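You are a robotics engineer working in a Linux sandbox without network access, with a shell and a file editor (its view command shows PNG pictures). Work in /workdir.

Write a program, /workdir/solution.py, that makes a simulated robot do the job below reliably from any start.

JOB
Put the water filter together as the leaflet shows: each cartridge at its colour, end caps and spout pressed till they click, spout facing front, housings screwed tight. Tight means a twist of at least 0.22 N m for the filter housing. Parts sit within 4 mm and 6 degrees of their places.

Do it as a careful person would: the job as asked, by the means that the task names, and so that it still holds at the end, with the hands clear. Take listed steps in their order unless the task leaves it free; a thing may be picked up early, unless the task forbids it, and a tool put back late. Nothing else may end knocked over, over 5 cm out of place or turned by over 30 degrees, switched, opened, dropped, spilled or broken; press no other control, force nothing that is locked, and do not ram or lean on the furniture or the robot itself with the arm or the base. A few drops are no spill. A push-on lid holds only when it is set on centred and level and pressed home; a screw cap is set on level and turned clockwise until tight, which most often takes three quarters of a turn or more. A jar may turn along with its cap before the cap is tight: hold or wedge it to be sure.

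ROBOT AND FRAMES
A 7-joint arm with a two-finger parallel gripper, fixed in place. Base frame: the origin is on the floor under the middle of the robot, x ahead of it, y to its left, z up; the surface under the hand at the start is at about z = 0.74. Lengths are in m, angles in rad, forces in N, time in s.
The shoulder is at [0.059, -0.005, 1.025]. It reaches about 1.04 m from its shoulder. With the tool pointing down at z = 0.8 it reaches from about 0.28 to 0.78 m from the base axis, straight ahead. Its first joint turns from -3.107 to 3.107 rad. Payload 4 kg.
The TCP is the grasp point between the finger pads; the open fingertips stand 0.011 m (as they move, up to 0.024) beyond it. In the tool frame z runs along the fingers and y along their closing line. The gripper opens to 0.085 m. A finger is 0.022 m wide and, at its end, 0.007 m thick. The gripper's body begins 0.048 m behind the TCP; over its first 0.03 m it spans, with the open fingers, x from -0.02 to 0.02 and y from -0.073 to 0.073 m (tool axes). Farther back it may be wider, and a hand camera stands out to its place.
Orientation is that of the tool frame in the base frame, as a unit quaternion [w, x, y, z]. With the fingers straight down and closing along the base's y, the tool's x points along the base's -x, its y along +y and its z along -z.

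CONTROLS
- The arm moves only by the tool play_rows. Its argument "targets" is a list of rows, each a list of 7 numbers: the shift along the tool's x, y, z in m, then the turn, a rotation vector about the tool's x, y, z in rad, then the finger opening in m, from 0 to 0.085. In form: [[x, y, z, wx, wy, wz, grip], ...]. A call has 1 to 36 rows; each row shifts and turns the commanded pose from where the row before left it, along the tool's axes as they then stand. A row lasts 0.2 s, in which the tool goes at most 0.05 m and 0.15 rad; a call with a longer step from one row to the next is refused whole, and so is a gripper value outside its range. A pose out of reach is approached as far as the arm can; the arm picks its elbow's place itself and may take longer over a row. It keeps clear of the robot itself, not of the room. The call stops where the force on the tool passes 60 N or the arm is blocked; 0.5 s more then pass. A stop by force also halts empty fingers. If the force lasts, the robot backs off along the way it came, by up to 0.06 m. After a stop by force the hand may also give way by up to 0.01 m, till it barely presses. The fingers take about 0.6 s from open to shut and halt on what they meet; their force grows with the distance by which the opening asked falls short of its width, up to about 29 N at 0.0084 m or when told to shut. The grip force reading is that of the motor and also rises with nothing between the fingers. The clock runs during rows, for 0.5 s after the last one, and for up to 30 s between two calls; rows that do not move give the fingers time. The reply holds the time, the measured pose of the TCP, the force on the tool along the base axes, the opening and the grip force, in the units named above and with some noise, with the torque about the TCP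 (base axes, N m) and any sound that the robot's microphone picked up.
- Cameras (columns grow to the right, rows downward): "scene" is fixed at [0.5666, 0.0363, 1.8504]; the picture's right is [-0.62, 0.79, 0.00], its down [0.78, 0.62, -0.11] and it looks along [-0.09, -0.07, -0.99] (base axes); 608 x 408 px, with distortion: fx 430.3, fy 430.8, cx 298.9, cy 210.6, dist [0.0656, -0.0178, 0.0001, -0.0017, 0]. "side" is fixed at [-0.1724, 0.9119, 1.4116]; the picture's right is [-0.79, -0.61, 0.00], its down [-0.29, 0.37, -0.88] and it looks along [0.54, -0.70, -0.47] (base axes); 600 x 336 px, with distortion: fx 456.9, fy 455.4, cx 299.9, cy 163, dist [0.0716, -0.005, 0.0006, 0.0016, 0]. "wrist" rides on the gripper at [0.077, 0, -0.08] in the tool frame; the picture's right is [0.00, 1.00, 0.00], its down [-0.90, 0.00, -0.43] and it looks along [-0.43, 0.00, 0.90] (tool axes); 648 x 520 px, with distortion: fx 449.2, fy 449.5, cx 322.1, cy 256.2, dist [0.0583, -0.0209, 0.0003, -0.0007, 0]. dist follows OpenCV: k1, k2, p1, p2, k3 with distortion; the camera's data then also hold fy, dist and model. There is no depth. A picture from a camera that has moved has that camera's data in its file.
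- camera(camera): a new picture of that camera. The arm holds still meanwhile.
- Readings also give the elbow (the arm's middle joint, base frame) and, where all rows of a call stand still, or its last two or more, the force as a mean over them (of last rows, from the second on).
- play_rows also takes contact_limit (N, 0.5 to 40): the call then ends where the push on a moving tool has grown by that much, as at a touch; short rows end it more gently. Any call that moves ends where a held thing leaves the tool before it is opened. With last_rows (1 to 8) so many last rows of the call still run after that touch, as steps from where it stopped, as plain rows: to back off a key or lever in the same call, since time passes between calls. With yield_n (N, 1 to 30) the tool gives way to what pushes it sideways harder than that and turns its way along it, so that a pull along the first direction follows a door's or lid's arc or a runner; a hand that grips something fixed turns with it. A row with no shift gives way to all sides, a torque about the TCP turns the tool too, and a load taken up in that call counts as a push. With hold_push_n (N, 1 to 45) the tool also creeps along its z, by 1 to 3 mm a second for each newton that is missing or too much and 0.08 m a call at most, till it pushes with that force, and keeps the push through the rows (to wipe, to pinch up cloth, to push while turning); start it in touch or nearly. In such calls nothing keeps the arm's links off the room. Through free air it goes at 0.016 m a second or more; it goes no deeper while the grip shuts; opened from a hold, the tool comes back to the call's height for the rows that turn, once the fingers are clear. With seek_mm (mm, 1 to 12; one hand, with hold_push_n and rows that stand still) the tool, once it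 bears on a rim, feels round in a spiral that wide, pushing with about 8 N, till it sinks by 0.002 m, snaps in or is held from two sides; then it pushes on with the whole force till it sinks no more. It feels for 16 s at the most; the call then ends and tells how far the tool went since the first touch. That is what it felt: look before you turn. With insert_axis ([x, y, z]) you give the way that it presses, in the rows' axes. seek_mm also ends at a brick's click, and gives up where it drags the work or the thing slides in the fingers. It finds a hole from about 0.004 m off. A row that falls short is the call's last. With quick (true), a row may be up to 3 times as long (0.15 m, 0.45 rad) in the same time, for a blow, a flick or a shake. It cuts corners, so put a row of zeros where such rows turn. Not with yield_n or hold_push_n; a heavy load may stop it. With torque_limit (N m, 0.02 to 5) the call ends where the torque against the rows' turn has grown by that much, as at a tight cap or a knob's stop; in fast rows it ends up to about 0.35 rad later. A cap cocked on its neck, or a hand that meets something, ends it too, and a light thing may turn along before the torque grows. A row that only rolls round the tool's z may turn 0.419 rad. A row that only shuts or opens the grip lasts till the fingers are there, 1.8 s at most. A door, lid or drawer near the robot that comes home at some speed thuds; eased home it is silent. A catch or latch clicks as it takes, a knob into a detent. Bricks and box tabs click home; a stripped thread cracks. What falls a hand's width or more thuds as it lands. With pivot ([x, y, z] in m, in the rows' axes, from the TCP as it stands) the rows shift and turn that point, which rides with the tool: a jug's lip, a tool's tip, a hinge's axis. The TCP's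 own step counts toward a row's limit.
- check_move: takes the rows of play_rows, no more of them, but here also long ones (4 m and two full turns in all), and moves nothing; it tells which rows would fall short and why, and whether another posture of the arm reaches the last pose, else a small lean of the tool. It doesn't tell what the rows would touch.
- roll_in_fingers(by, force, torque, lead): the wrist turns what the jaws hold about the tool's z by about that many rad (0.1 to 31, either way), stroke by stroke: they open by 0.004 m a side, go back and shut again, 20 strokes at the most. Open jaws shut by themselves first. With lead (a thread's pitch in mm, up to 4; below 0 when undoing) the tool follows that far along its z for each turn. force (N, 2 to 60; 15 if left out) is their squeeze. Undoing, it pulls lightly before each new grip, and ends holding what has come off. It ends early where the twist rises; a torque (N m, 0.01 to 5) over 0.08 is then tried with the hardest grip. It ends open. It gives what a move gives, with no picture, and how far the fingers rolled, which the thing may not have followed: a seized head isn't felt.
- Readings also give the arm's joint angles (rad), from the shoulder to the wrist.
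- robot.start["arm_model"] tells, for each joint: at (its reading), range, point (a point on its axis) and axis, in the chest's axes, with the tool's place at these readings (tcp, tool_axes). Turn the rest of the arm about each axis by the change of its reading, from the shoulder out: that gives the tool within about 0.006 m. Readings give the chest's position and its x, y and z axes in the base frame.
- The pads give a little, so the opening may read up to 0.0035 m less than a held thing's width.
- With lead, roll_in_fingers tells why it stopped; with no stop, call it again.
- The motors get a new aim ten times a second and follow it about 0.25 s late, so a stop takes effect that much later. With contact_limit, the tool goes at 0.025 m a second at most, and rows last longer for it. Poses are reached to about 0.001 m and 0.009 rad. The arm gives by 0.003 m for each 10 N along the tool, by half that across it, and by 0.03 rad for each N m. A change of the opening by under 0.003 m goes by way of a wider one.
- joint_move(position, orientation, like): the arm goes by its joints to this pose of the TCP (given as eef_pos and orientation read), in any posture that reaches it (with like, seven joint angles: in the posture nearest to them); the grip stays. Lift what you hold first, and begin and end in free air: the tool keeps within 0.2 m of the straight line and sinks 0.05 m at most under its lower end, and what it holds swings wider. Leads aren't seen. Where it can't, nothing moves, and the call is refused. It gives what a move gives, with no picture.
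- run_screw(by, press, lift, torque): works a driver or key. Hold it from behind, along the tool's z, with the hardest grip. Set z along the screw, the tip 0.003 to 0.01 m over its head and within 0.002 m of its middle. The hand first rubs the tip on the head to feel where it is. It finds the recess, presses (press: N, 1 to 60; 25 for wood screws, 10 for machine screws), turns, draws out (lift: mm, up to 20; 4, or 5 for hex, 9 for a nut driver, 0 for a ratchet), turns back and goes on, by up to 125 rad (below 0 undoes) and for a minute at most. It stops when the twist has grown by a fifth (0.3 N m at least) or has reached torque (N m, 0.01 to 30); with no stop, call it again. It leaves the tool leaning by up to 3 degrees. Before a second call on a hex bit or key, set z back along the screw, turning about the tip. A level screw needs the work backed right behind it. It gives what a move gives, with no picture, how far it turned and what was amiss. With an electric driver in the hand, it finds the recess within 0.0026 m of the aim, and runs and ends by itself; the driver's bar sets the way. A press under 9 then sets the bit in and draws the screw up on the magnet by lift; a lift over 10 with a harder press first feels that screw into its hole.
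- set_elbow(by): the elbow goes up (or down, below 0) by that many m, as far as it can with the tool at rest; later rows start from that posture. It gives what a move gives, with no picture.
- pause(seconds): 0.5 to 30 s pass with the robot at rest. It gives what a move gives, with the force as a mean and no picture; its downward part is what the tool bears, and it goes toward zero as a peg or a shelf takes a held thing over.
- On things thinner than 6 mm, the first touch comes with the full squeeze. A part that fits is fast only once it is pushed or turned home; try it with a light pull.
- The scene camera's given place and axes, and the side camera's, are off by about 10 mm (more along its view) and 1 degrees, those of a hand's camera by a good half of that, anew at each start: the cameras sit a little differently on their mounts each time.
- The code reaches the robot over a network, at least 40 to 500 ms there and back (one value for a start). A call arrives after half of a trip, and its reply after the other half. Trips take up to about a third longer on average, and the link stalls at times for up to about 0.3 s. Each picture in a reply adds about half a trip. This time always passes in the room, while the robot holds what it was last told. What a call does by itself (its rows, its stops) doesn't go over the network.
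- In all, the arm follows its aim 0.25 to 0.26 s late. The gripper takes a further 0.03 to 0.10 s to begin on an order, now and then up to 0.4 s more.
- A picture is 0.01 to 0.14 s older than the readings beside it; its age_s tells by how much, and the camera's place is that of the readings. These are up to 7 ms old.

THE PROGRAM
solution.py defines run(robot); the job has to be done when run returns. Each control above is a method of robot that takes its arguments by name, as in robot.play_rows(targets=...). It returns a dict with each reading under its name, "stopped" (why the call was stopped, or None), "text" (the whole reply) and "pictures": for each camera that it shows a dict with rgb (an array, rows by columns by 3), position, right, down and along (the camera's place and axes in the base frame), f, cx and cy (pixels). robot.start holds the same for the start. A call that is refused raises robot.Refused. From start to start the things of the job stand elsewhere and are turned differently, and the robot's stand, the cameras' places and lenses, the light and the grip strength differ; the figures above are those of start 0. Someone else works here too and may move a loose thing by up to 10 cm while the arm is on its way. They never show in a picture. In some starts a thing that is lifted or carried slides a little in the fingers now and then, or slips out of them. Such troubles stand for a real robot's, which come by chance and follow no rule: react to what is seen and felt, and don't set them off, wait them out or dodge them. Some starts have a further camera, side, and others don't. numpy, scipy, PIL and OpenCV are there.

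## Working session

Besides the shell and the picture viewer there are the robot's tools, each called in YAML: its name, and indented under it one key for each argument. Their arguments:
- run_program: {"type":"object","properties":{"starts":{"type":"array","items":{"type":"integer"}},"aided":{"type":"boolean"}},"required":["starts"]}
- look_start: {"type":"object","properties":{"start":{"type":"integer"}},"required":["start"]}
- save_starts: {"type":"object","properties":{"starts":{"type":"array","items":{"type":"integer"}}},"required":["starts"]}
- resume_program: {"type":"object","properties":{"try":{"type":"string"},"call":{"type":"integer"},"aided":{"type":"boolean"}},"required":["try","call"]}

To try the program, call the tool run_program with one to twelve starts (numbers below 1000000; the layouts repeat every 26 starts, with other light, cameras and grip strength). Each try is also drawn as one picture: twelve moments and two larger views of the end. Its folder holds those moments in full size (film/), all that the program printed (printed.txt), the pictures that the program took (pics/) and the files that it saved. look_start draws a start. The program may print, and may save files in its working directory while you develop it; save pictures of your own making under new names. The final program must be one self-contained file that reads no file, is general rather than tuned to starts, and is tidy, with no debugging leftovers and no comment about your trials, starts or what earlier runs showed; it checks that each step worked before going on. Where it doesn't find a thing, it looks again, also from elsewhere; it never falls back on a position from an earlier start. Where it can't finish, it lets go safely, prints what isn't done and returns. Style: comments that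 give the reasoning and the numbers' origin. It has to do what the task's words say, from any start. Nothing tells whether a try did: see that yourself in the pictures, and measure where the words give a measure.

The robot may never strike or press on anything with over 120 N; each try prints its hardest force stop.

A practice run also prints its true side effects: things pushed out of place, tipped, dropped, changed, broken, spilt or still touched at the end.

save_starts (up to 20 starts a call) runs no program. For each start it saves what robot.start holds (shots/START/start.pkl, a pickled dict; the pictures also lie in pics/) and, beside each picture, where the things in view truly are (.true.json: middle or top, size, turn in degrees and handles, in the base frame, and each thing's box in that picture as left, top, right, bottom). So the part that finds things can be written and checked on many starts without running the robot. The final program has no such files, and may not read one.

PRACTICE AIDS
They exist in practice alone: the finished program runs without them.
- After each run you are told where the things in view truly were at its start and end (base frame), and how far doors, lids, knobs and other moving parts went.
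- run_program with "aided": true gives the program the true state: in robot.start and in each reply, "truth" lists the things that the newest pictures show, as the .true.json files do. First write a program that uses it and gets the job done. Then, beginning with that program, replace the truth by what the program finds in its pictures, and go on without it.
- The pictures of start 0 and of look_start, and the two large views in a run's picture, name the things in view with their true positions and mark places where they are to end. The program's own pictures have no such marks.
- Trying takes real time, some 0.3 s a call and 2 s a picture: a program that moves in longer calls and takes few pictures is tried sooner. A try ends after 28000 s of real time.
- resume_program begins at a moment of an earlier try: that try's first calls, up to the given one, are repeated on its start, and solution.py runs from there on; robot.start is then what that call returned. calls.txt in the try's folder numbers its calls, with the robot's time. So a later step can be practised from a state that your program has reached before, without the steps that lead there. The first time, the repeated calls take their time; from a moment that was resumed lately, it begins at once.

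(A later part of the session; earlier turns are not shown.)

```bash
cd /workdir; cat src/a_geo.py src/b_parts.py src/c_see.py
```

```text
"""Put the three-stage water filter together in the leaflet's order.

Gaskets round the necks, cartridges into the sockets at their colours, end caps on the
cartridges, housings screwed over them, and last the spout, facing the labelled side.

The fits leave about a millimetre of play, so all finding is done with the hand camera:
its mount is first calibrated on the filter base, and then the known outline of each part
is fitted to the pictures, before it is gripped, in the fingers, and once it is in place.
Lengths are in m, angles in rad, forces in N; a pose is a 4 x 4 matrix.
"""
from dataclasses import dataclass
from functools import lru_cache

import cv2
import numpy as np
from scipy import ndimage
from scipy.optimize import least_squares
from scipy.spatial.transform import Rotation

DEG = np.pi / 180
UP = np.array([0.0, 0.0, 1.0])


class Trouble(Exception):
    """A step did not work out; the text says what was seen or felt."""


# ---------------------------------------------------------------- geometry

def rot(vector):
    return Rotation.from_rotvec(vector).as_matrix()


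def rotvec(matrix):
    return Rotation.from_matrix(matrix).as_rotvec()


def rot_z(angle):
    c, s = np.cos(angle), np.sin(angle)
    return np.array([[c, -s, 0], [s, c, 0], [0, 0, 1.0]])


def pose(place=(0, 0, 0), axes=None):
    result = np.eye(4)
    result[:3, 3] = place
    if axes is not None:
        result[:3, :3] = axes
    return result


def inverse(frame):
    return pose(-frame[:3, :3].T @ frame[:3, 3], frame[:3, :3].T)


def carry(frame, points):
    """Points given in a frame, in the coordinates that the frame is given in."""
    return np.asarray(points) @ frame[:3, :3].T + frame[:3, 3]


def raised(frame, height):
    return pose(UP * height) @ frame


def heading(vector):
    return np.arctan2(vector[1], vector[0])


def lean(frame):
    """Angle between a frame's z and the vertical."""
    return np.arccos(np.clip(frame[2, 2], -1, 1))


def apart(a, b):
    """Level distance between two poses."""
    return np.linalg.norm(a[:2, 3] - b[:2, 3])


def unit(v):
    return v / np.maximum(np.linalg.norm(v, axis=-1, keepdims=True), 1e-12)


def wrap(angle):
    return (angle + np.pi) % (2 * np.pi) - np.pi


def ramp(x, zero, one):
    return np.clip((x - zero) / (one - zero), 0, 1)


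def rings(profile, count=48):
    """Points of a turned shape, from its (radius, height) corners."""
    turn = np.arange(count) * 2 * np.pi / count
    return np.vstack([np.c_[r * np.cos(turn), r * np.sin(turn), np.full(count, z)] for r, z in profile])


def lattice(xs, ys, zs):
    return np.stack(np.meshgrid(xs, ys, zs, indexing="ij"), -1).reshape(-1, 3).astype(float)


def border(x0, x1, y0, y1, z, count):
    """Points along the four sides of a level rectangle."""
    return np.vstack([lattice(np.linspace(x0, x1, count), [y0, y1], [z]),
                      lattice([x0, x1], np.linspace(y0, y1, count)[1:-1], [z])])


# ---------------------------------------------------------------- the parts and the hand
# Sizes are the parts' own, measured on close pictures from several sides.

TABLE = 0.74                    # nominal; the calibration on the base measures it anew

# The base's frame lies on its top face at the middle socket: x towards the spout's port,
# and the labelled front towards -y.
PLATE_X, PLATE_Y, PLATE_THICK = (-0.138, 0.182), (-0.06, 0.06), 0.028
PLATE_ROUND = 0.0043            # the radius of its edges
SOCKET_X = {"white": -0.088, "black": 0.0, "green": 0.088}
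NECK_RADIUS, NECK_HEIGHT = 0.023, 0.018
PORT_X, PORT_RADIUS, PORT_HEIGHT = 0.154, 0.012, 0.016
LABEL_Y, LABEL_HALF = -0.0445, (0.0274, 0.0084)
DRAIN_RADIUS = 0.006            # the dark hole in each socket's floor

# The spout's frame lies under its collar, with the bow towards +x.
PEG_LENGTH, COLLAR_RADIUS, COLLAR_HEIGHT = 0.018, 0.010, 0.0265
TUBE_RADIUS, BOW_RADIUS, BOW_LEVEL, NOZZLE_LENGTH = 0.004, 0.030, 0.119, 0.016
BLOCK_X, BLOCK_Y, BLOCK_HEIGHT = (-0.03, 0.06), (-0.035, 0.035), 0.0235     # about its hole

REST_HALF, REST_BOARD, REST_HEIGHT, REST_PITCH = (0.125, 0.035), 0.006, 0.016, 0.085
RAILS_HALF = 0.019              # each gasket lies on two rails that run across the rest
CARTRIDGE_BODY = 0.085
HOUSING_FOOT = ((0.0277, 0), (0.0277, 0.013))      # clear plastic joins this band to the top one
NIPPLE = ((0.008, CARTRIDGE_BODY), (0.008, 0.091), (0.0065, 0.093))

# The leaflet is an A3 sheet that leans back from its lower edge, towards +x, over a foot.
SHEET_HALF, SHEET_BACK, SHEET_HEIGHT, SHEET_FOOT = 0.21, 0.134, 0.265, 0.193


@dataclass(frozen=True, eq=False)
class Kind:
    """A sort of part. Its frame lies at the middle of its foot, z along its axis."""
    name: str
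    colour: str
    radius: float
    height: float
    profile: tuple              # what has that colour, as (radius, height) corners
    grip_width: float
    grip_level: float           # the height on the axis that is gripped ...
    grip_inset: float           # ... by the spot this far behind the fingertips
    tip_floor: float            # the fingertips stay above this height on the part


def cartridge(colour):
    body = ((0.016, 0), (0.018, 0.002), (0.018, 0.0844), (0.0172, CARTRIDGE_BODY))
    return Kind(colour + " cartridge", colour, 0.018, 0.093, body, 0.036, 0.067, 0.017, 0.002)


GASKET = Kind("gasket", "red", 0.029, 0.005,
              ((0.0282, -0.0003), (0.0288, 0.0005), (0.0288, 0.0052), (0.0282, 0.0055)),
              0.058, -0.003, 0.0, -0.003)
CARTRIDGES = {colour: cartridge(colour) for colour in SOCKET_X}
CAP = Kind("end cap", "yellow", 0.014, 0.014, ((0.014, 0), (0.014, 0.012), (0.012, 0.014)),
           0.028, 0.005, 0.003, 0.002)
HOUSING = Kind("housing", "blue", 0.028, 0.110,
               ((0.0272, 0.087), (0.0272, 0.107), (0.0245, 0.110)),
               0.0545, 0.098, 0.012, 0.002)
SPOUT = Kind("spout", "grey", COLLAR_RADIUS, BOW_LEVEL + BOW_RADIUS + TUBE_RADIUS,
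             ((COLLAR_RADIUS, 0), (COLLAR_RADIUS, COLLAR_HEIGHT - 0.001), (COLLAR_RADIUS - 0.001, COLLAR_HEIGHT)),
             2 * TUBE_RADIUS, 0.130, 0.019, 0.002)


def bow(turns):
    """Points on the middle line of the spout's bow; the turn runs from the stem (0) to the nozzle (pi)."""
    turns = np.asarray(turns)
    return np.c_[BOW_RADIUS * (1 - np.cos(turns)), 0 * turns, BOW_LEVEL + BOW_RADIUS * np.sin(turns)]


TUBE = np.vstack([lattice([0], [0], np.arange(COLLAR_HEIGHT + 0.002, BOW_LEVEL, 0.002)), bow(np.linspace(0, np.pi, 48)),
                  lattice([2 * BOW_RADIUS], [0], BOW_LEVEL - np.arange(0.002, NOZZLE_LENGTH, 0.002))])


@lru_cache(maxsize=None)
def skin(kind):
    """A few points on a part's surface, for working out clearances."""
    if kind is SPOUT:
        return np.vstack([rings([(COLLAR_RADIUS, z) for z in (0, COLLAR_HEIGHT)], 6),
                          lattice([0], [0], np.linspace(-PEG_LENGTH, BOW_LEVEL, 10)),
                          bow(np.linspace(0, np.pi, 7)), [[2 * BOW_RADIUS, 0, BOW_LEVEL - 0.02]]])
    return rings([(kind.radius, z) for z in np.linspace(0, kind.height, 2 + int(kind.height / 0.03))], 12)


# The hand camera's nominal seat in the tool frame; its axes are right, down and along.
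CAMERA = pose([0.077, 0, -0.08], np.array([[0, 1, 0], [-0.90273, 0, -0.43020], [-0.43020, 0, 0.90273]]).T)
OPEN, PAD_HALF = 0.085, 0.011


def fingertip(opening):
    """How far the fingertips stand beyond the TCP: they swing on links (touched off on the table)."""
    return np.interp(opening, [0, 0.028, 0.04, 0.056, 0.07, OPEN], [0.0239, 0.0236, 0.0224, 0.0198, 0.0162, 0.0108])


def finger_pieces(opening):
    """The fingers as convex pieces in the tool frame: (half width in x, corners in y and z)."""
    y, tip = opening / 2, fingertip(opening)
    one = [(PAD_HALF, [(y, tip), (y + 0.0075, tip), (y + 0.0075, tip - 0.04), (y, tip - 0.04)]),
           (PAD_HALF, [(y + 0.0075, tip - 0.007), (y + 0.013, tip - 0.012), (y + 0.014, tip - 0.04), (y + 0.0075, tip - 0.04)]),
           (0.02, [(y, tip - 0.042), (y + 0.014, tip - 0.04), (y + 0.031, tip - 0.05), (0.074, -0.08), (0.06, -0.11), (0, -0.11)])]
    return [(half, np.array(corners) * [side, 1]) for side in (1, -1) for half, corners in one]


@lru_cache(maxsize=64)
def hand_skin(opening):
    """Points on the hand, its camera and the wrist, in the tool frame."""
    points = []
    for half, corners in finger_pieces(opening):
        for a, b in zip(corners, np.roll(corners, -1, 0)):
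            for y, z in np.linspace(a, b, 1 + int(np.linalg.norm(b - a) / 0.015), endpoint=False):
                points += [(x, y, z) for x in (-half, 0, half)]
    wrist = rings([(0.047, z) for z in np.linspace(-0.33, -0.085, 8)], 10)
    camera = lattice([0.04, 0.06, 0.08, 0.102], [-0.026, 0, 0.026], [-0.115, -0.068])
    wrist_camera = lattice([0.06, 0.095], [-0.05, -0.017, 0.017, 0.05], [-0.19, -0.14])
    return np.vstack([points, wrist, camera, wrist_camera])


# ---------------------------------------------------------------- pictures

def sample(image, pixels):
    pixels = np.asarray(pixels, np.float32)
    return cv2.remap(image, pixels[..., 0], pixels[..., 1], cv2.INTER_LINEAR, borderMode=cv2.BORDER_REPLICATE)


def wood_colour(rgb):
    """The table's colour in a picture, and the share of the picture that it takes."""
    pixels = rgb[::4, ::4].reshape(-1, 3)
    log = np.log(pixels + 4)
    warm = (log[:, 0] - log[:, 2] > 0.28) & (log[:, 0] - log[:, 1] < 0.55) & (log[:, 1] - log[:, 2] < 0.7)
    return (np.median(pixels[warm], 0) if warm.any() else np.median(pixels, 0)), warm.mean()


class View:
    """One picture of the hand camera, with its geometry and its colours."""

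    WOOD = np.array([1.31, 1.0, 0.75], np.float32)      # the table's colour where white is white

    def __init__(self, picture, opening, mount, wood=None):
        self.rgb = np.asarray(picture["rgb"], np.float32)
        self.size = np.array(self.rgb.shape[1::-1])
        self.focal = np.array([picture["f"], picture.get("fy", picture["f"])])
        self.centre = np.array([picture["cx"], picture["cy"]])
        self.dist = np.asarray(picture.get("dist", np.zeros(5)), float)
        axes = Rotation.from_matrix(np.array([picture["right"], picture["down"], picture["along"]]).T).as_matrix()
        self.given = pose(picture["position"], axes)
        # The given place follows the hand itself, more truly than the joint readings do.
        self.tool = self.given @ inverse(CAMERA)
        self.opening = opening
        self.set_mount(mount)
        # The table is the reference for the light: its hue from a wide view, its brightness from this one.
        own, share = wood_colour(self.rgb)
        self.wood = own if wood is None else wood * (own[1] / wood[1] if share > 0.15 else 1)
        self.maps = {}

    def set_mount(self, mount):
        self.camera = self.given @ pose(mount[:3], rot(mount[3:]))
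        self.place = self.camera[:3, 3]

    def project(self, points):
        q = (np.asarray(points) - self.place) @ self.camera[:3, :3]
        depth = np.maximum(q[..., 2], 1e-3)
        # Far outside the picture the lens formula would fold points back in.
        x, y = np.clip(q[..., 0] / depth, -1.3, 1.3), np.clip(q[..., 1] / depth, -1.3, 1.3)
        k1, k2, p1, p2, k3 = self.dist
        r2 = x * x + y * y
        gain = 1 + r2 * (k1 + r2 * (k2 + r2 * k3))
        u = x * gain + 2 * p1 * x * y + p2 * (r2 + 2 * x * x)
        v = y * gain + p1 * (r2 + 2 * y * y) + 2 * p2 * x * y
        return np.stack([u, v], -1) * self.focal + self.centre

    def pixels_per_metre(self, point):
        return self.focal[0] / np.linalg.norm(point - self.place)

    def colour(self, name):
        """How much each pixel is of the named colour, from 0 to 1."""
        if not self.maps:
            light = cv2.GaussianBlur(self.rgb, (0, 0), 0.7) * (self.WOOD / self.wood).astype(np.float32)
            log = np.log(light + 0.04)
            # Log ratios to green don't change in shade. They are: wood (0.26, -0.27), white and black
            # about (0, 0), red (0.9, -0.3), yellow (0.24, -1.45), green (-0.6, -0.43), blue (-0.5, 0.5).
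            r, b, bright = log[..., 0] - log[..., 1], log[..., 2] - log[..., 1], light[..., 1]
            grey = ramp(b - r, -0.42, -0.24) * ramp(r, -0.32, -0.16)
            woody = ramp(np.hypot(r - 0.26, b + 0.32), 0.3, 0.16)
            self.maps = {
                "red": ramp(r, 0.42, 0.68) * ramp(b, -0.9, -0.7),
                "yellow": ramp(b, -0.6, -1.0) * ramp(r, 0.7, 0.55),
                "green": ramp(r, -0.1, -0.4) * ramp(b, -0.08, -0.22),
                "blue": ramp(b - r, 0.3, 0.7) * ramp(b, 0.08, 0.22),
                "grey": grey,
                "white": grey * ramp(bright, 0.6, 0.9),
                "black": grey * ramp(bright, 0.95, 0.7),
                "wood": woody,
                "pale": woody * ramp(bright, 1.05, 1.35) * ramp(b + r, 0.0, -0.1),     # the block and the rest
                "dark": np.clip(1 - light[..., 0] / 2, 0, 1),                          # print on the white base
            }
        return self.maps[name]

    def clear(self, blockers=()):
        """1 where neither the fingers nor the given convex bodies cover the picture, else 0."""
        mask = np.ones(self.rgb.shape[:2], np.uint8)
        fingers = [carry(self.tool, np.vstack([np.c_[np.full(len(c), x), c] for x in (-half, half)]))
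                   for half, c in finger_pieces(self.opening)]
        for body in [*fingers, *blockers]:
            # Only what lies before the lens can be drawn.
            body = body[(body - self.place) @ self.camera[:3, 2] > 0.005]
            if len(body) > 2:
                cv2.fillConvexPoly(mask, cv2.convexHull(np.round(self.project(body)).astype(np.int32)), 0)
        return cv2.erode(mask, np.ones((7, 7), np.uint8), borderValue=0).astype(np.float32)


# ---------------------------------------------------------------- fitting outlines

def silhouette(view, frame, body):
    """Points of a convex body that lie on its outline in a view, and the outline's outward normals."""
    pixels = view.project(carry(frame, body))
    a = cv2.convexHull(pixels.astype(np.float32), returnPoints=False)[:, 0]
    b = np.roll(a, -1)
    side = pixels[b] - pixels[a]
    length = np.maximum(np.linalg.norm(side, axis=1), 1e-9)
    ends = np.r_[0, np.cumsum(length)]
    marks = np.arange(0, ends[-1], max(1.5, ends[-1] / 150))
    k = np.searchsorted(ends, marks, "right") - 1
    share = ((marks - ends[k]) / length[k])[:, None]
    normals = unit(np.c_[side[k, 1], -side[k, 0]])
    normals *= np.sign(((pixels[a[k]] - pixels[a].mean(0)) * normals).sum(1))[:, None]
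    return body[a[k]] * (1 - share) + body[b[k]] * share, normals


def tube_sides(view, frame, line):
    """The same for the spout's tube, given by its middle line."""
    eye = carry(inverse(frame), view.place)
    side = TUBE_RADIUS * unit(np.cross(np.gradient(line, axis=0), line - eye))
    middles = np.vstack([line, line])
    points = middles + np.vstack([side, -side])
    return points, unit(view.project(carry(frame, points)) - view.project(carry(frame, middles)))


def find_edges(view, colour, pixels, normals, reach):
    """Along each normal, the spot where the colour ends, and whether there is one within reach.

    The colour "any" stands for every change of light or hue: white on white and chrome have no other.
    """
    steps = np.arange(-reach - 4, reach + 4.01, 0.5)
    lines = pixels[:, None] + steps[None, :, None] * normals[:, None]
    light = sample(view.rgb, lines)
    if colour == "any":
        drop = 2 * np.linalg.norm(ndimage.gaussian_filter1d(np.log(light + 15), 2, order=1, axis=1), axis=2)
    else:
        drop = -2 * ndimage.gaussian_filter1d(sample(view.colour(colour), lines), 2, order=1, axis=1)
    best = (drop * (abs(steps) <= reach) * (1 - 0.4 * (steps / reach) ** 2)).argmax(1)
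    # The colour maps are not linear in the light, so the exact spot is the raw picture's steepest change.
    change = (ndimage.gaussian_filter1d(light, 1.2, order=1, axis=1) ** 2).sum(2)
    offset = steps[best]
    for _ in range(3):
        weight = change * np.exp(-0.5 * ((steps - offset[:, None]) / 1.2) ** 2) + 1e-12
        offset = (weight * steps).sum(1) / weight.sum(1)
    return pixels + offset[:, None] * normals, drop[np.arange(len(best)), best] > (0.05 if colour in ("dark", "any") else 0.1)


@dataclass
class Fit:
    pose: np.ndarray
    quality: float              # the share of the visible outline that lies on an edge
    seen: float                 # the share of the outline that is visible
    mount: np.ndarray = None


def fit_outlines(views, pieces, start, spread, reach=0.005, axes=np.eye(3), blockers=(), mount=None):
    """Move a part until its outlines lie on the pictures' edges.

    pieces are (colour, convex body) in the part's frame. spread holds the expected error of the
    start in three shifts and three turns about the given axes; 0 keeps one fixed. With mount, the
    camera's seat is fitted as well.
    """
    spread = np.r_[spread, [0.006] * 3 + [0.012] * 3 if mount is not None else [0] * 6]
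    free = spread > 0

    def unpack(x):
        step = np.zeros(12)
        step[free] = x * spread[free]
        if mount is not None:
            for view in views:
                view.set_mount(mount + step[6:])
        return pose(start[:3, 3] + axes @ step[:3], rot(axes @ step[3:6]) @ start[:3, :3]), step[6:]

    def misfit(x):
        frame = unpack(x)[0]
        return np.concatenate([((v.project(carry(frame, p)) - e) * n).sum(1) for v, p, e, n in found] + [0.5 * x])

    x, frame = np.zeros(free.sum()), start
    masks = [view.clear(blockers) for view in views]
    widest = max(3.0, reach * max(view.pixels_per_metre(start[:3, 3]) for view in views))
    for pixels_reach in [*np.geomspace(widest, 2.5, 2 + int(np.log2(widest / 2.5) * 1.5)), 2.5]:
        found, visible, total = [], 0, 0
        for view, mask in zip(views, masks):
            for colour, body in pieces:
                points, normals = (tube_sides if body is TUBE else silhouette)(view, frame, body)
                pixels = view.project(carry(frame, points))
                shown = sample(mask, pixels[None])[0] > 0.5 if len(pixels) else np.zeros(0, bool)
                visible, total = visible + shown.sum(), total + len(shown)
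                if shown.any():
                    edges, good = find_edges(view, colour, pixels[shown], normals[shown], pixels_reach)
                    found.append((view, points[shown][good], edges[good], normals[shown][good]))
        if sum(len(f[1]) for f in found) < 12:
            return Fit(start, 0.0, visible / max(total, 1), mount)
        if free.any():
            x = least_squares(misfit, x, loss="cauchy", f_scale=max(0.4, pixels_reach / 4), max_nfev=20).x
        frame = unpack(x)[0]
    on_edge = (abs(misfit(x)[:sum(len(f[1]) for f in found)]) < 1.2).sum()
    return Fit(frame, on_edge / visible, visible / total, None if mount is None else mount + unpack(x)[1])


@lru_cache(maxsize=None)
def part_pieces(kind):
    if kind is SPOUT:
        return [("any", rings(kind.profile)), ("any", TUBE)]
    pieces = [(kind.colour, rings(kind.profile))]
    if kind is HOUSING:
        return pieces + [("any", rings(HOUSING_FOOT + kind.profile))]
    return pieces + [("any", rings(NIPPLE))] if kind in CARTRIDGES.values() else pieces


@lru_cache(maxsize=None)
def base_pieces(drains):
    """The base's outline, its two dark labels and, while the sockets are empty, their drain holes."""
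    x, y = np.array(PLATE_X), np.array(PLATE_Y)
    plate = np.vstack([lattice(x + [cx, -cx], y + [cy, -cy], [-cz, cz - PLATE_THICK])
                       for cx, cy, cz in PLATE_ROUND * (1 - unit(lattice([0, 1, 2], [0, 1, 2], [0, 1, 2])[1:]))])
    pieces = [("grey", plate)]
    for colour in ("black", "green"):
        pieces.append(("dark", lattice(SOCKET_X[colour] + np.array([-1, 1]) * LABEL_HALF[0],
                                       LABEL_Y + np.array([-1, 1]) * LABEL_HALF[1], [0])))
    if drains:
        pieces += [("dark", rings([(DRAIN_RADIUS, 0.0003)], 24) + [at, 0, 0]) for at in SOCKET_X.values()]
    return pieces


# ---------------------------------------------------------------- searching the table

def search(views, probes, level, yaws=(0.0,), around=None, blockers=(), count=1, gap=0.03):
    """The best places for a pattern that stands at the given height, as (score, pose).

    probes are (colour, weight, points): the colour should show at those points of the pattern, or,
    with a weight below 0, should not. Each probe scores its weight times a mean from -0.5 to 0.5.
    """
    cell = 0.004 if around is None else 0.003
    (x0, x1), (y0, y1) = ((0.1, 1.2), (-0.85, 0.85)) if around is None else [(c - 0.22, c + 0.22) for c in around[:2]]
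    xs, ys = np.arange(x0, x1, cell), np.arange(y0, y1, cell)
    margin = int(max(np.linalg.norm(points[:, :2], axis=1).max() for _, _, points in probes) / cell) + 2
    masks = [view.clear(blockers) for view in views]
    layers = {}
    for z in {z for _, _, points in probes for z in points[:, 2]}:
        grid = lattice(xs, ys, [level + z]).reshape(len(xs), len(ys), 3)
        pixels = [view.project(grid) for view in views]
        shown = [sample(mask, p) for mask, p in zip(masks, pixels)]
        for colour in {colour for colour, _, points in probes if z in points[:, 2]}:
            layer = sum(s * (sample(view.colour(colour), p) - 0.5) for view, p, s in zip(views, pixels, shown))
            layers[colour, z] = np.pad(layer / np.maximum(sum(shown), 1), margin)
    best, best_yaw = np.full((len(xs), len(ys)), -np.inf, np.float32), np.zeros((len(xs), len(ys)))
    for yaw in yaws:
        score = np.zeros_like(best)
        for colour, weight, points in probes:
            part = np.zeros_like(best)
            for (i, j), z in zip(np.round((points @ rot_z(yaw).T)[:, :2] / cell).astype(int) + margin, points[:, 2]):
                part += layers[colour, z][i:i + len(xs), j:j + len(ys)]
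            score += part * (weight / len(points))
        best_yaw[score > best] = yaw
        best = np.maximum(best, score)
    results = []
    for _ in range(count):
        i, j = np.unravel_index(best.argmax(), best.shape)
        results.append((float(best[i, j]), pose([xs[i], ys[j], level], rot_z(best_yaw[i, j]))))
        best[np.hypot(xs[:, None] - xs[i], ys[None] - ys[j]) < gap] = -np.inf
    return results


@lru_cache(maxsize=None)
def part_probes(kind):
    """A standing round part: its colour inside its outline, and not just outside."""
    r, top = kind.radius, kind.profile[-1][1]
    if kind is GASKET:
        return [("red", 1, rings([(0.0265, 0.004)], 16)), ("red", -1, rings([(0.017, 0.004), (0.037, 0.004)], 8))]
    if kind is HOUSING:
        return [("blue", 1.5, rings([(0.026, 0.107), (0.0265, 0.095), (0.027, 0.007)], 12)),
                ("blue", -0.5, rings([(r + 0.01, 0.107), (r + 0.01, 0.0)], 8))]
    return [(kind.colour, 1, rings([(0.75 * r, top * share) for share in (0.05, 0.5, 0.95)], 8)),
            (kind.colour, -1, rings([(r + 0.008, 0.0), (r + 0.008, top)], 10))]


def base_probes():
    (x0, x1), (y0, y1) = PLATE_X, PLATE_Y
    return [("white", 1, border(x0 + 0.006, x1 - 0.006, y0 + 0.004, y1 - 0.004, 0, 8)),
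            ("white", -1, border(x0 - 0.012, x1 + 0.012, y0 - 0.012, y1 + 0.012, 0, 8)),
            ("green", 0.3, lattice(SOCKET_X["green"] + np.array([-0.018, 0, 0.018]), [LABEL_Y], [0])),
            ("black", 0.3, lattice([-0.018, 0, 0.018], [LABEL_Y], [0]))]


def leaflet_probes():
    slope = SHEET_BACK / SHEET_HEIGHT

    def sheet(ys, heights):
        return np.array([(z * slope, y, z) for y in ys for z in heights])

    across, sides = np.linspace(-0.2, 0.2, 7), np.array([-1, 1])
    return [("white", 0.5, sheet(across, [0.008, 0.12, 0.25])),
            ("wood", 0.5, lattice([-0.012], across, [0.0])),
            ("white", 0.5, sheet(sides * (SHEET_HALF - 0.008), [0.008, 0.06, 0.12])),
            ("white", -0.5, sheet(sides * (SHEET_HALF + 0.012), [0.008, 0.06, 0.12]))]


def block_probes():
    (x0, x1), (y0, y1) = BLOCK_X, BLOCK_Y
    return [("pale", 1, border(x0 + 0.005, x1 - 0.005, y0 + 0.005, y1 - 0.005, BLOCK_HEIGHT, 5)),
            ("pale", -1, border(x0 - 0.008, x1 + 0.008, y0 - 0.008, y1 + 0.008, BLOCK_HEIGHT, 5))]


def spout_probes():
    """Chrome shows grey only where it faces up: along the bow's back and on the collar's shoulder."""
    back = np.round(bow(np.array([45, 65, 90, 115, 135]) * DEG) + [0.003, 0, 0.002], 3)
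    return [("grey", 1, back), ("grey", -1, np.vstack([back + [0, 0.011, 0], back - [0, 0.011, 0]])),
            ("grey", 0.6, rings([(0.0075, COLLAR_HEIGHT)], 8)), ("grey", -0.3, rings([(0.017, COLLAR_HEIGHT)], 8))]



def rest_probes():
    x, y = REST_HALF
    return [("pale", 1, border(0.004 - x, x - 0.004, 0.004 - y, y - 0.004, REST_BOARD, 9)),
            ("pale", -1, border(-x - 0.008, x + 0.008, -y - 0.008, y + 0.008, REST_BOARD, 9)),
            ("red", 0.5, np.vstack([rings([(0.0265, REST_HEIGHT + 0.004)], 8) + [i * REST_PITCH, 0, 0] for i in (-1, 0, 1)]))]
```

```bash
cd /workdir; cat src/d_room.py src/e_arm.py src/f_bench.py
```

```text
# ---------------------------------------------------------------- reach and clearance

@dataclass
class Solid:
    """A box or an upright cylinder, in its own frame, that the hand has to keep clear of."""
    frame: np.ndarray
    half: np.ndarray
    round: bool = False
    floor: bool = False         # parts stand on it, so fingertips do come near it

    def distance(self, points):
        q = abs(carry(inverse(self.frame), points))
        out = q - self.half
        if self.round:
            out = np.stack([np.hypot(q[..., 0], q[..., 1]) - self.half[0], out[..., 2]], -1)
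        return np.linalg.norm(np.maximum(out, 0), axis=-1) + np.minimum(out.max(-1), 0)

    def corners(self):
        x, y, z = self.half
        return carry(self.frame, rings([(x, -z), (x, z)], 16) if self.round else lattice([-x, x], [-y, y], [-z, z]))


def box(frame, xs, ys, zs, floor=False):
    spans = np.array([xs, ys, zs], float)
    return Solid(frame @ pose(spans.mean(1)), np.ptp(spans, axis=1) / 2, floor=floor)


def post(frame, radius, z0, z1, floor=False):
    return Solid(frame @ pose([0, 0, (z0 + z1) / 2]), np.array([radius, radius, (z1 - z0) / 2]), True, floor)


def part_solids(kind, frame):
    if kind is SPOUT:
        return [post(frame, COLLAR_RADIUS, 0, BOW_LEVEL),
                box(frame, (-0.006, 2 * BOW_RADIUS + 0.006), (-0.008, 0.008), (BOW_LEVEL - 0.02, kind.height))]
    return [post(frame, kind.radius, 0, kind.height)]


def clearances(tools, points, solids, floor_gain=1):
    """For each tool pose, the least distance from the tool's points to the solids."""
    tools = np.asarray(tools)
    spots = points @ tools[:, :3, :3].transpose(0, 2, 1) + tools[:, None, :3, 3]
    return np.min([s.distance(spots).min(1) * (floor_gain if s.floor else 1) for s in solids], 0)


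# The arm's upper arm, forearm, and wrist to TCP, from the joint points of its model.
SHOULDER, UPPER_ARM, FOREARM, WRIST = np.array([0.06, 0.0, 1.025]), 0.4208, 0.3144, 0.3096
NEAREST, FARTHEST = 0.29, 0.722         # shoulder to wrist: short of folded (0.244) and of straight (0.735)
ELBOW_UP = [0.0, 0.4, 0.0, 1.3, 0.0, 1.4, 0.0]      # the posture used throughout: last joint in mid range


def bearing(place):
    return heading(place - SHOULDER)


def hand_axes(yaw, tilt):
    """Fingers down, the camera's side towards yaw, and the fingers leant that way by tilt."""
    return rot_z(yaw) @ rot([0, -tilt, 0]) @ np.diag([1.0, -1, -1])


def strain(tool):
    """How near a pose takes the arm to its limits, with the elbow up: 0 is easy, over 1 is too far."""
    x, y, z = tool[:3, :3].T
    to_wrist = tool[:3, 3] - WRIST * z - SHOULDER
    span, along = np.linalg.norm(to_wrist), unit(to_wrist)
    elbow_along = (UPPER_ARM ** 2 - FOREARM ** 2 + span ** 2) / (2 * span)
    elbow_up = np.sqrt(max(UPPER_ARM ** 2 - elbow_along ** 2, 0))
    forearm = unit(along * (span - elbow_along) - unit(UP - along * along[2]) * elbow_up)
    bend = np.arccos(np.clip(forearm @ z, -1, 1))               # limit 2.04; at 0 the wrist flips
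    roll = abs(np.arctan2(forearm @ y, forearm @ x))            # limit 3.05; the elbow's own swing adds to it
    return max(0.0, (span - 0.68) / (FARTHEST + 0.001 - 0.68), (0.36 - span) / (0.36 - NEAREST + 0.001),
               (bend - 1.7) / 0.25, (0.6 - bend) / 0.35, (roll - 1.2) / 1.1)


def within_reach(tool):
    """The pose, drawn in towards the shoulder or pushed away from it as far as the arm needs."""
    to_wrist = tool[:3, 3] - WRIST * tool[:3, 2] - SHOULDER
    span = np.linalg.norm(to_wrist)
    level = unit(to_wrist * [1, 1, 0]) * np.sqrt(max(np.clip(span, NEAREST, FARTHEST) ** 2 - to_wrist[2] ** 2, 0))
    return pose(level - to_wrist * [1, 1, 0]) @ tool


def straight(a, b, shares):
    turn = rotvec(a[:3, :3].T @ b[:3, :3])
    return [pose(a[:3, 3] + s * (b - a)[:3, 3], a[:3, :3] @ rot(s * turn)) for s in shares]


def swing(a, b, shares):
    """Poses from a to b on an arc round the shoulder, with the hand turning through its middle position."""
    def split(tool):
        around = bearing(tool[:3, 3])
        local = pose(axes=rot_z(-around)) @ pose(-SHOULDER) @ tool
        yaw = heading(np.cross(UP, local[:3, 1]))
        return np.array([around, yaw]), pose(local[:3, 3], rot_z(-yaw) @ local[:3, :3])

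    (angles_a, local_a), (angles_b, local_b) = split(a), split(b)
    poses = []
    for s, local in zip(shares, straight(local_a, local_b, shares)):
        around, yaw = angles_a + s * (angles_b - angles_a)
        poses.append(pose(SHOULDER, rot_z(around)) @ pose(local[:3, 3], rot_z(yaw) @ local[:3, :3]))
    return poses


def eased(a, b, step, turn_step=0.1):
    """Shares of the way from a to b, one a row, that start and end slowly."""
    turn = np.linalg.norm(rotvec(a[:3, :3].T @ b[:3, :3]))
    count = int(np.ceil(1.5 * max(np.linalg.norm((b - a)[:3, 3]) / step, turn / turn_step, 0.1)))
    s = np.arange(1, count + 1) / count
    return s * s * (3 - 2 * s)


def route(start, goal, points, solids, widened):
    """The two corners of the lowest way up, across and down that keeps the tool's points clear.

    The way across keeps 15 mm from the widened solids. The ways up and down may come as near as
    4 mm, or as near as their ends are anyway.
    """
    least = np.minimum(clearances([start, goal], points, solids) - 0.002, 0.004)
    shares = np.linspace(0, 1, 25)
    for level in np.arange(min(start[2, 3], goal[2, 3]), 1.3, 0.015):
        a, b = (within_reach(raised(end, max(0, level - end[2, 3]))) for end in (start, goal))
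        if (clearances([within_reach(p) for p in swing(a, b, shares)], points, widened).min() > 0.015
                and clearances(straight(start, a, shares[::3]), points, solids).min() > least[0]
                and clearances(straight(goal, b, shares[::3]), points, solids).min() > least[1]):
            return a, b
    raise Trouble("there is no clear way for the hand")


def camera_pose(point, distance, yaw, tilt):
    """The tool pose from which the hand camera looks straight at a point; yaw counts from the point's bearing."""
    axes = hand_axes(bearing(point) + yaw, tilt)
    return pose(point - axes @ (CAMERA[:3, 3] + distance * CAMERA[:3, 2]), axes)


def grip_pose(kind, yaw, tilt, floor):
    """Where the tool is, in an upright part's frame, when it holds the part with its tips above floor."""
    axes, tip = hand_axes(yaw, tilt), fingertip(kind.grip_width)
    # On the spout the pads lie over the bow's first bend, which keeps it from turning in them.
    spot = np.array([0.006 if kind is SPOUT else 0, 0, kind.grip_level])
    tool = pose(spot - axes[:, 2] * (tip - kind.grip_inset), axes)
    return raised(tool, max(0, floor - tip_level(tool, kind.grip_width)))


def tip_level(tool, opening):
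    """The height of the fingertips' lowest corner."""
    return carry(tool, lattice([-PAD_HALF, PAD_HALF], [-opening / 2, opening / 2], [fingertip(opening)]))[:, 2].min()


def backed_off(kind, frame, tool):
    """The tool drawn back along its fingers till they are 10 mm over the part."""
    top = carry(frame, skin(kind))[:, 2].max()
    return tool @ pose([0, 0, max(top + 0.01 - tip_level(tool, kind.grip_width), 0) / tool[2, 2]])


def awkwardness(kind, frame, tool, opening, lift, solids):
    """A cost for holding a part at this frame, lifting it, and coming or going with open fingers."""
    above, back = raised(tool, lift), backed_off(kind, frame, tool)
    effort = max(strain(tool), strain(above), strain(back))
    if effort > 1:
        return np.inf
    points = np.vstack([hand_skin(opening), hand_skin(kind.grip_width)])      # closing fingers grow longer
    gap = clearances([above, *straight(tool, back, [0, 0.33, 0.67, 1])], points, solids, floor_gain=8).min()
    if gap < 0.002:
        return np.inf
    return effort ** 2 + 3 * ramp(gap, 0.02, 0) ** 2 + 0.05 * abs(wrap(heading(tool[:, 0]) - bearing(tool[:3, 3])))


# ---------------------------------------------------------------- the arm

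class Arm:
    """Moves in absolute poses, and pictures of the hand camera.

    Rows count from the commanded pose, and the joints stick some 0.5 mm to either side of it. Correcting
    from the readings would only hunt to and fro, so the commanded pose is kept track of instead.
    """

    def __init__(self, robot):
        self.robot, self.reply = robot, robot.start
        self.aim = self.reading         # the commanded pose, in the readings' terms
        self.bias = np.eye(4)           # from a pose as read to the pose that the camera tells
        self.opening = OPEN             # as last ordered
        self.mount = np.zeros(6)        # shift and turn of the camera from its nominal seat
        self.wood = None

    @property
    def reading(self):
        w, x, y, z = self.reply["orientation"]
        return pose(self.reply["eef_pos"], Rotation.from_quat([x, y, z, w]).as_matrix())

    @property
    def tool(self):
        return self.reading @ self.bias

    @property
    def ordered(self):
        return self.aim @ self.bias

    @property
    def width(self):
        return self.reply["width"]

    def call(self, control, **arguments):
        """Use one of the robot's controls; gives why it stopped, if it did."""
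        self.reply = getattr(self.robot, control)(**arguments)
        return self.reply["stopped"]

    def follow(self, poses, **options):
        """Play a row for each pose; gives why that stopped, if it did."""
        for first in range(0, len(poses), 36):
            chain = [self.aim] + [p @ inverse(self.bias) for p in poses[first:first + 36]]
            steps = [inverse(a) @ b for a, b in zip(chain, chain[1:])]
            rows = [[*map(float, step[:3, 3]), *map(float, rotvec(step[:3, :3])), float(self.opening)] for step in steps]
            stopped = self.call("play_rows", targets=rows, **options)
            self.aim = chain[-1]
            if stopped:
                # After a stop the commanded pose lies on the rows' line, as far along as the tool got.
                way = [p for a, b in zip(chain, chain[1:]) for p in straight(a, b, np.linspace(0, 1, 16))]
                self.aim = min(way, key=lambda p: np.linalg.norm((p - self.reading)[:3, 3]))
                return stopped
        return None

    def move(self, goal, step=0.035, path=straight):
        """Go through free air, by at most this step a row."""
        start = self.ordered
        stopped = self.follow([within_reach(p) for p in path(start, goal, eased(start, goal, step))])
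        if stopped:
            raise Trouble(f"a move was stopped: {stopped}")
        # In free air the readings scatter round the commanded pose; a large gap means that a control has moved it.
        gap = np.linalg.norm((self.reading - self.aim)[:3, 3]) + 0.15 * np.linalg.norm(rotvec((inverse(self.aim) @ self.reading)[:3, :3]))
        self.aim, = straight(self.aim, self.reading, [1 if gap > 0.005 else 0.2])

    def feel(self, goal, limit):
        """Go straight and slowly, till the push has grown by the limit; tells whether it did."""
        start = self.ordered
        count = int(np.linalg.norm((goal - start)[:3, 3]) / 0.003) + 1
        return bool(self.follow(straight(start, goal, np.arange(1, count + 1) / count), contact_limit=limit))

    def hold_still(self, rows=2, **options):
        return self.follow([self.ordered] * rows, **options)

    def set_fingers(self, opening):
        self.opening = min(opening, OPEN)
        self.hold_still(1)

    def look(self):
        picture = self.robot.camera(camera="wrist")["pictures"]["wrist"]
        view = View(picture, self.width, self.mount, self.wood)
        self.bias = inverse(self.reading) @ view.tool
        return view

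    def take_posture(self, goal):
        x, y, z, w = Rotation.from_matrix(goal[:3, :3]).as_quat().tolist()
        like = [bearing(goal[:3, 3]), *ELBOW_UP[1:]]
        self.call("joint_move", position=goal[:3, 3].tolist(), orientation=[w, x, y, z], like=like)
        self.aim = goal


# ---------------------------------------------------------------- what stands where

GOOD_FIT = 0.45         # true parts fit with 0.55 to 1 of their outline, look-alikes with under 0.4


@dataclass(eq=False)
class Part:
    kind: Kind
    pose: np.ndarray
    state: str = "loose"        # or "held", or "fitted"


class Bench:
    """The places of the base, the parts and the other things, as last seen."""

    def __init__(self):
        self.base = self.leaflet = self.block = self.rest = None
        self.parts = []

    @property
    def table(self):
        return TABLE if self.base is None else self.base[2, 3] - PLATE_THICK

    def loose(self, kind=None):
        return [p for p in self.parts if p.state == "loose" and kind in (None, p.kind)]

    def sheet(self):
        return box(self.leaflet @ pose(axes=rot([0, np.arctan2(SHEET_BACK, SHEET_HEIGHT), 0])), (-0.005, 0.02),
                   (-SHEET_HALF - 0.005, SHEET_HALF + 0.005), (0, np.hypot(SHEET_BACK, SHEET_HEIGHT) + 0.005))

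    def plate(self):
        return box(self.base, PLATE_X, PLATE_Y, (-PLATE_THICK, 0), floor=True)

    def solids(self, without=(), spare=0.0):
        """Everything to keep clear of; loose parts are widened by spare."""
        solids = [box(pose([0, 0, self.table]), (-2, 2), (-2, 2), (-1, 0), floor=True)]
        if self.base is not None:
            solids += [self.plate(), post(self.base @ pose([PORT_X, 0, 0]), PORT_RADIUS, 0, PORT_HEIGHT, floor=True)]
            solids += [post(self.base @ pose([x, 0, 0]), NECK_RADIUS, 0, NECK_HEIGHT, floor=True) for x in SOCKET_X.values()]
        if self.leaflet is not None:
            solids += [self.sheet(), box(self.leaflet, (SHEET_BACK, SHEET_FOOT), (-SHEET_HALF, SHEET_HALF), (0, SHEET_HEIGHT))]
        if self.block is not None:
            solids.append(box(self.block, BLOCK_X, BLOCK_Y, (0, BLOCK_HEIGHT), floor=True))
        if self.rest is not None:
            x, y = REST_HALF
            solids.append(box(self.rest, (-x, x), (-y, y), (0, REST_BOARD), floor=True))
            solids += [box(self.rest @ pose([i * REST_PITCH, 0, 0]), (-RAILS_HALF, RAILS_HALF), (-y, y), (0, REST_HEIGHT), floor=True)
                       for i in (-1, 0, 1)]
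        for part in self.parts:
            if part not in without and part.state != "held":
                for solid in part_solids(part.kind, part.pose):
                    solid.half[:2] += spare if part.state == "loose" else 0
                    solids.append(solid)
        return solids

    def blockers(self, views, place, colour, without=()):
        """The bodies that would spoil an outline at this place: those before it, and those of its colour."""
        bodies = []
        for part in self.parts:
            middle = carry(part.pose, [0, 0, part.kind.height / 2])
            before = any(np.linalg.norm(middle - v.place) < np.linalg.norm(place - v.place) for v in views)
            if part not in without and (before or part.kind.colour == colour or part.state == "held"):
                bodies += [solid.corners() for solid in part_solids(part.kind, part.pose)]
        return bodies

    # The base

    def fit_base(self, views, start, spread, reach, mount=None):
        empty = not any(p.state != "loose" for p in self.parts)
        covers = [solid.corners() for p in self.parts for solid in part_solids(p.kind, p.pose)]
        return fit_outlines(views, base_pieces(empty), start, [spread, spread, spread if mount is not None else 0, 0, 0, 5 * spread],
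                            reach, blockers=covers, mount=mount)

    def find_base(self, views):
        """Its outline fits either way round, so both are tried: the labels and sockets decide."""
        (score, rough), = search(views, base_probes(), self.table + PLATE_THICK, np.arange(0, 360, 3) * DEG)
        view = min(views, key=lambda v: np.linalg.norm(v.project(rough[:3, 3]) - v.centre))
        fits = [self.fit_base([view], start, 0.01, 0.008) for start in (rough, rough @ pose([sum(PLATE_X), 0, 0], rot_z(np.pi)))]
        best = max(fits, key=lambda fit: fit.quality)
        if score > 0.6:
            self.base = best.pose
        return score > 0.6

    # The other things

    def find_fixtures(self, views):
        covers = [self.plate().corners()]
        (score, self.leaflet), = search(views, leaflet_probes(), self.table, np.arange(-60, 61, 3) * DEG, blockers=covers)
        covers.append(self.sheet().corners())
        (score, self.rest), = search(views, rest_probes(), self.table, np.arange(0, 180, 2) * DEG, blockers=covers)
        probes = block_probes() + [(colour, weight, points + UP * BLOCK_HEIGHT) for colour, weight, points in spout_probes()]
        (score, self.block), = search(views, probes, self.table, np.arange(0, 360, 4) * DEG, blockers=covers)

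    def fit_standing(self, views, kind, start, spread=0.004, without=()):
        blockers = self.blockers(views, carry(start, [0, 0, kind.height / 2]), kind.colour, without)
        return fit_outlines(views, part_pieces(kind), start, [spread, spread, 0, 0, 0, 0], spread, blockers=blockers)

    def find_standing(self, views, kind, count, around=None):
        """Add up to count more parts of a kind that stand on the table, or for gaskets on their rest."""
        covers = [self.plate().corners(), self.sheet().corners()]
        level = self.table + (REST_HEIGHT if kind is GASKET else 0)
        found = []
        for score, rough in search(views, part_probes(kind), level, around=around, blockers=covers, count=count + 3):
            fit = self.fit_standing(views, kind, rough, 0.006)
            if score > 0.05 and fit.quality > GOOD_FIT:
                found.append((score + fit.quality, fit.pose))
        for _, place in sorted(found, key=lambda entry: -entry[0]):
            if count and all(apart(place, p.pose) > 0.8 * (kind.radius + p.kind.radius) for p in self.parts):
                self.parts.append(Part(kind, place))
                count -= 1
```

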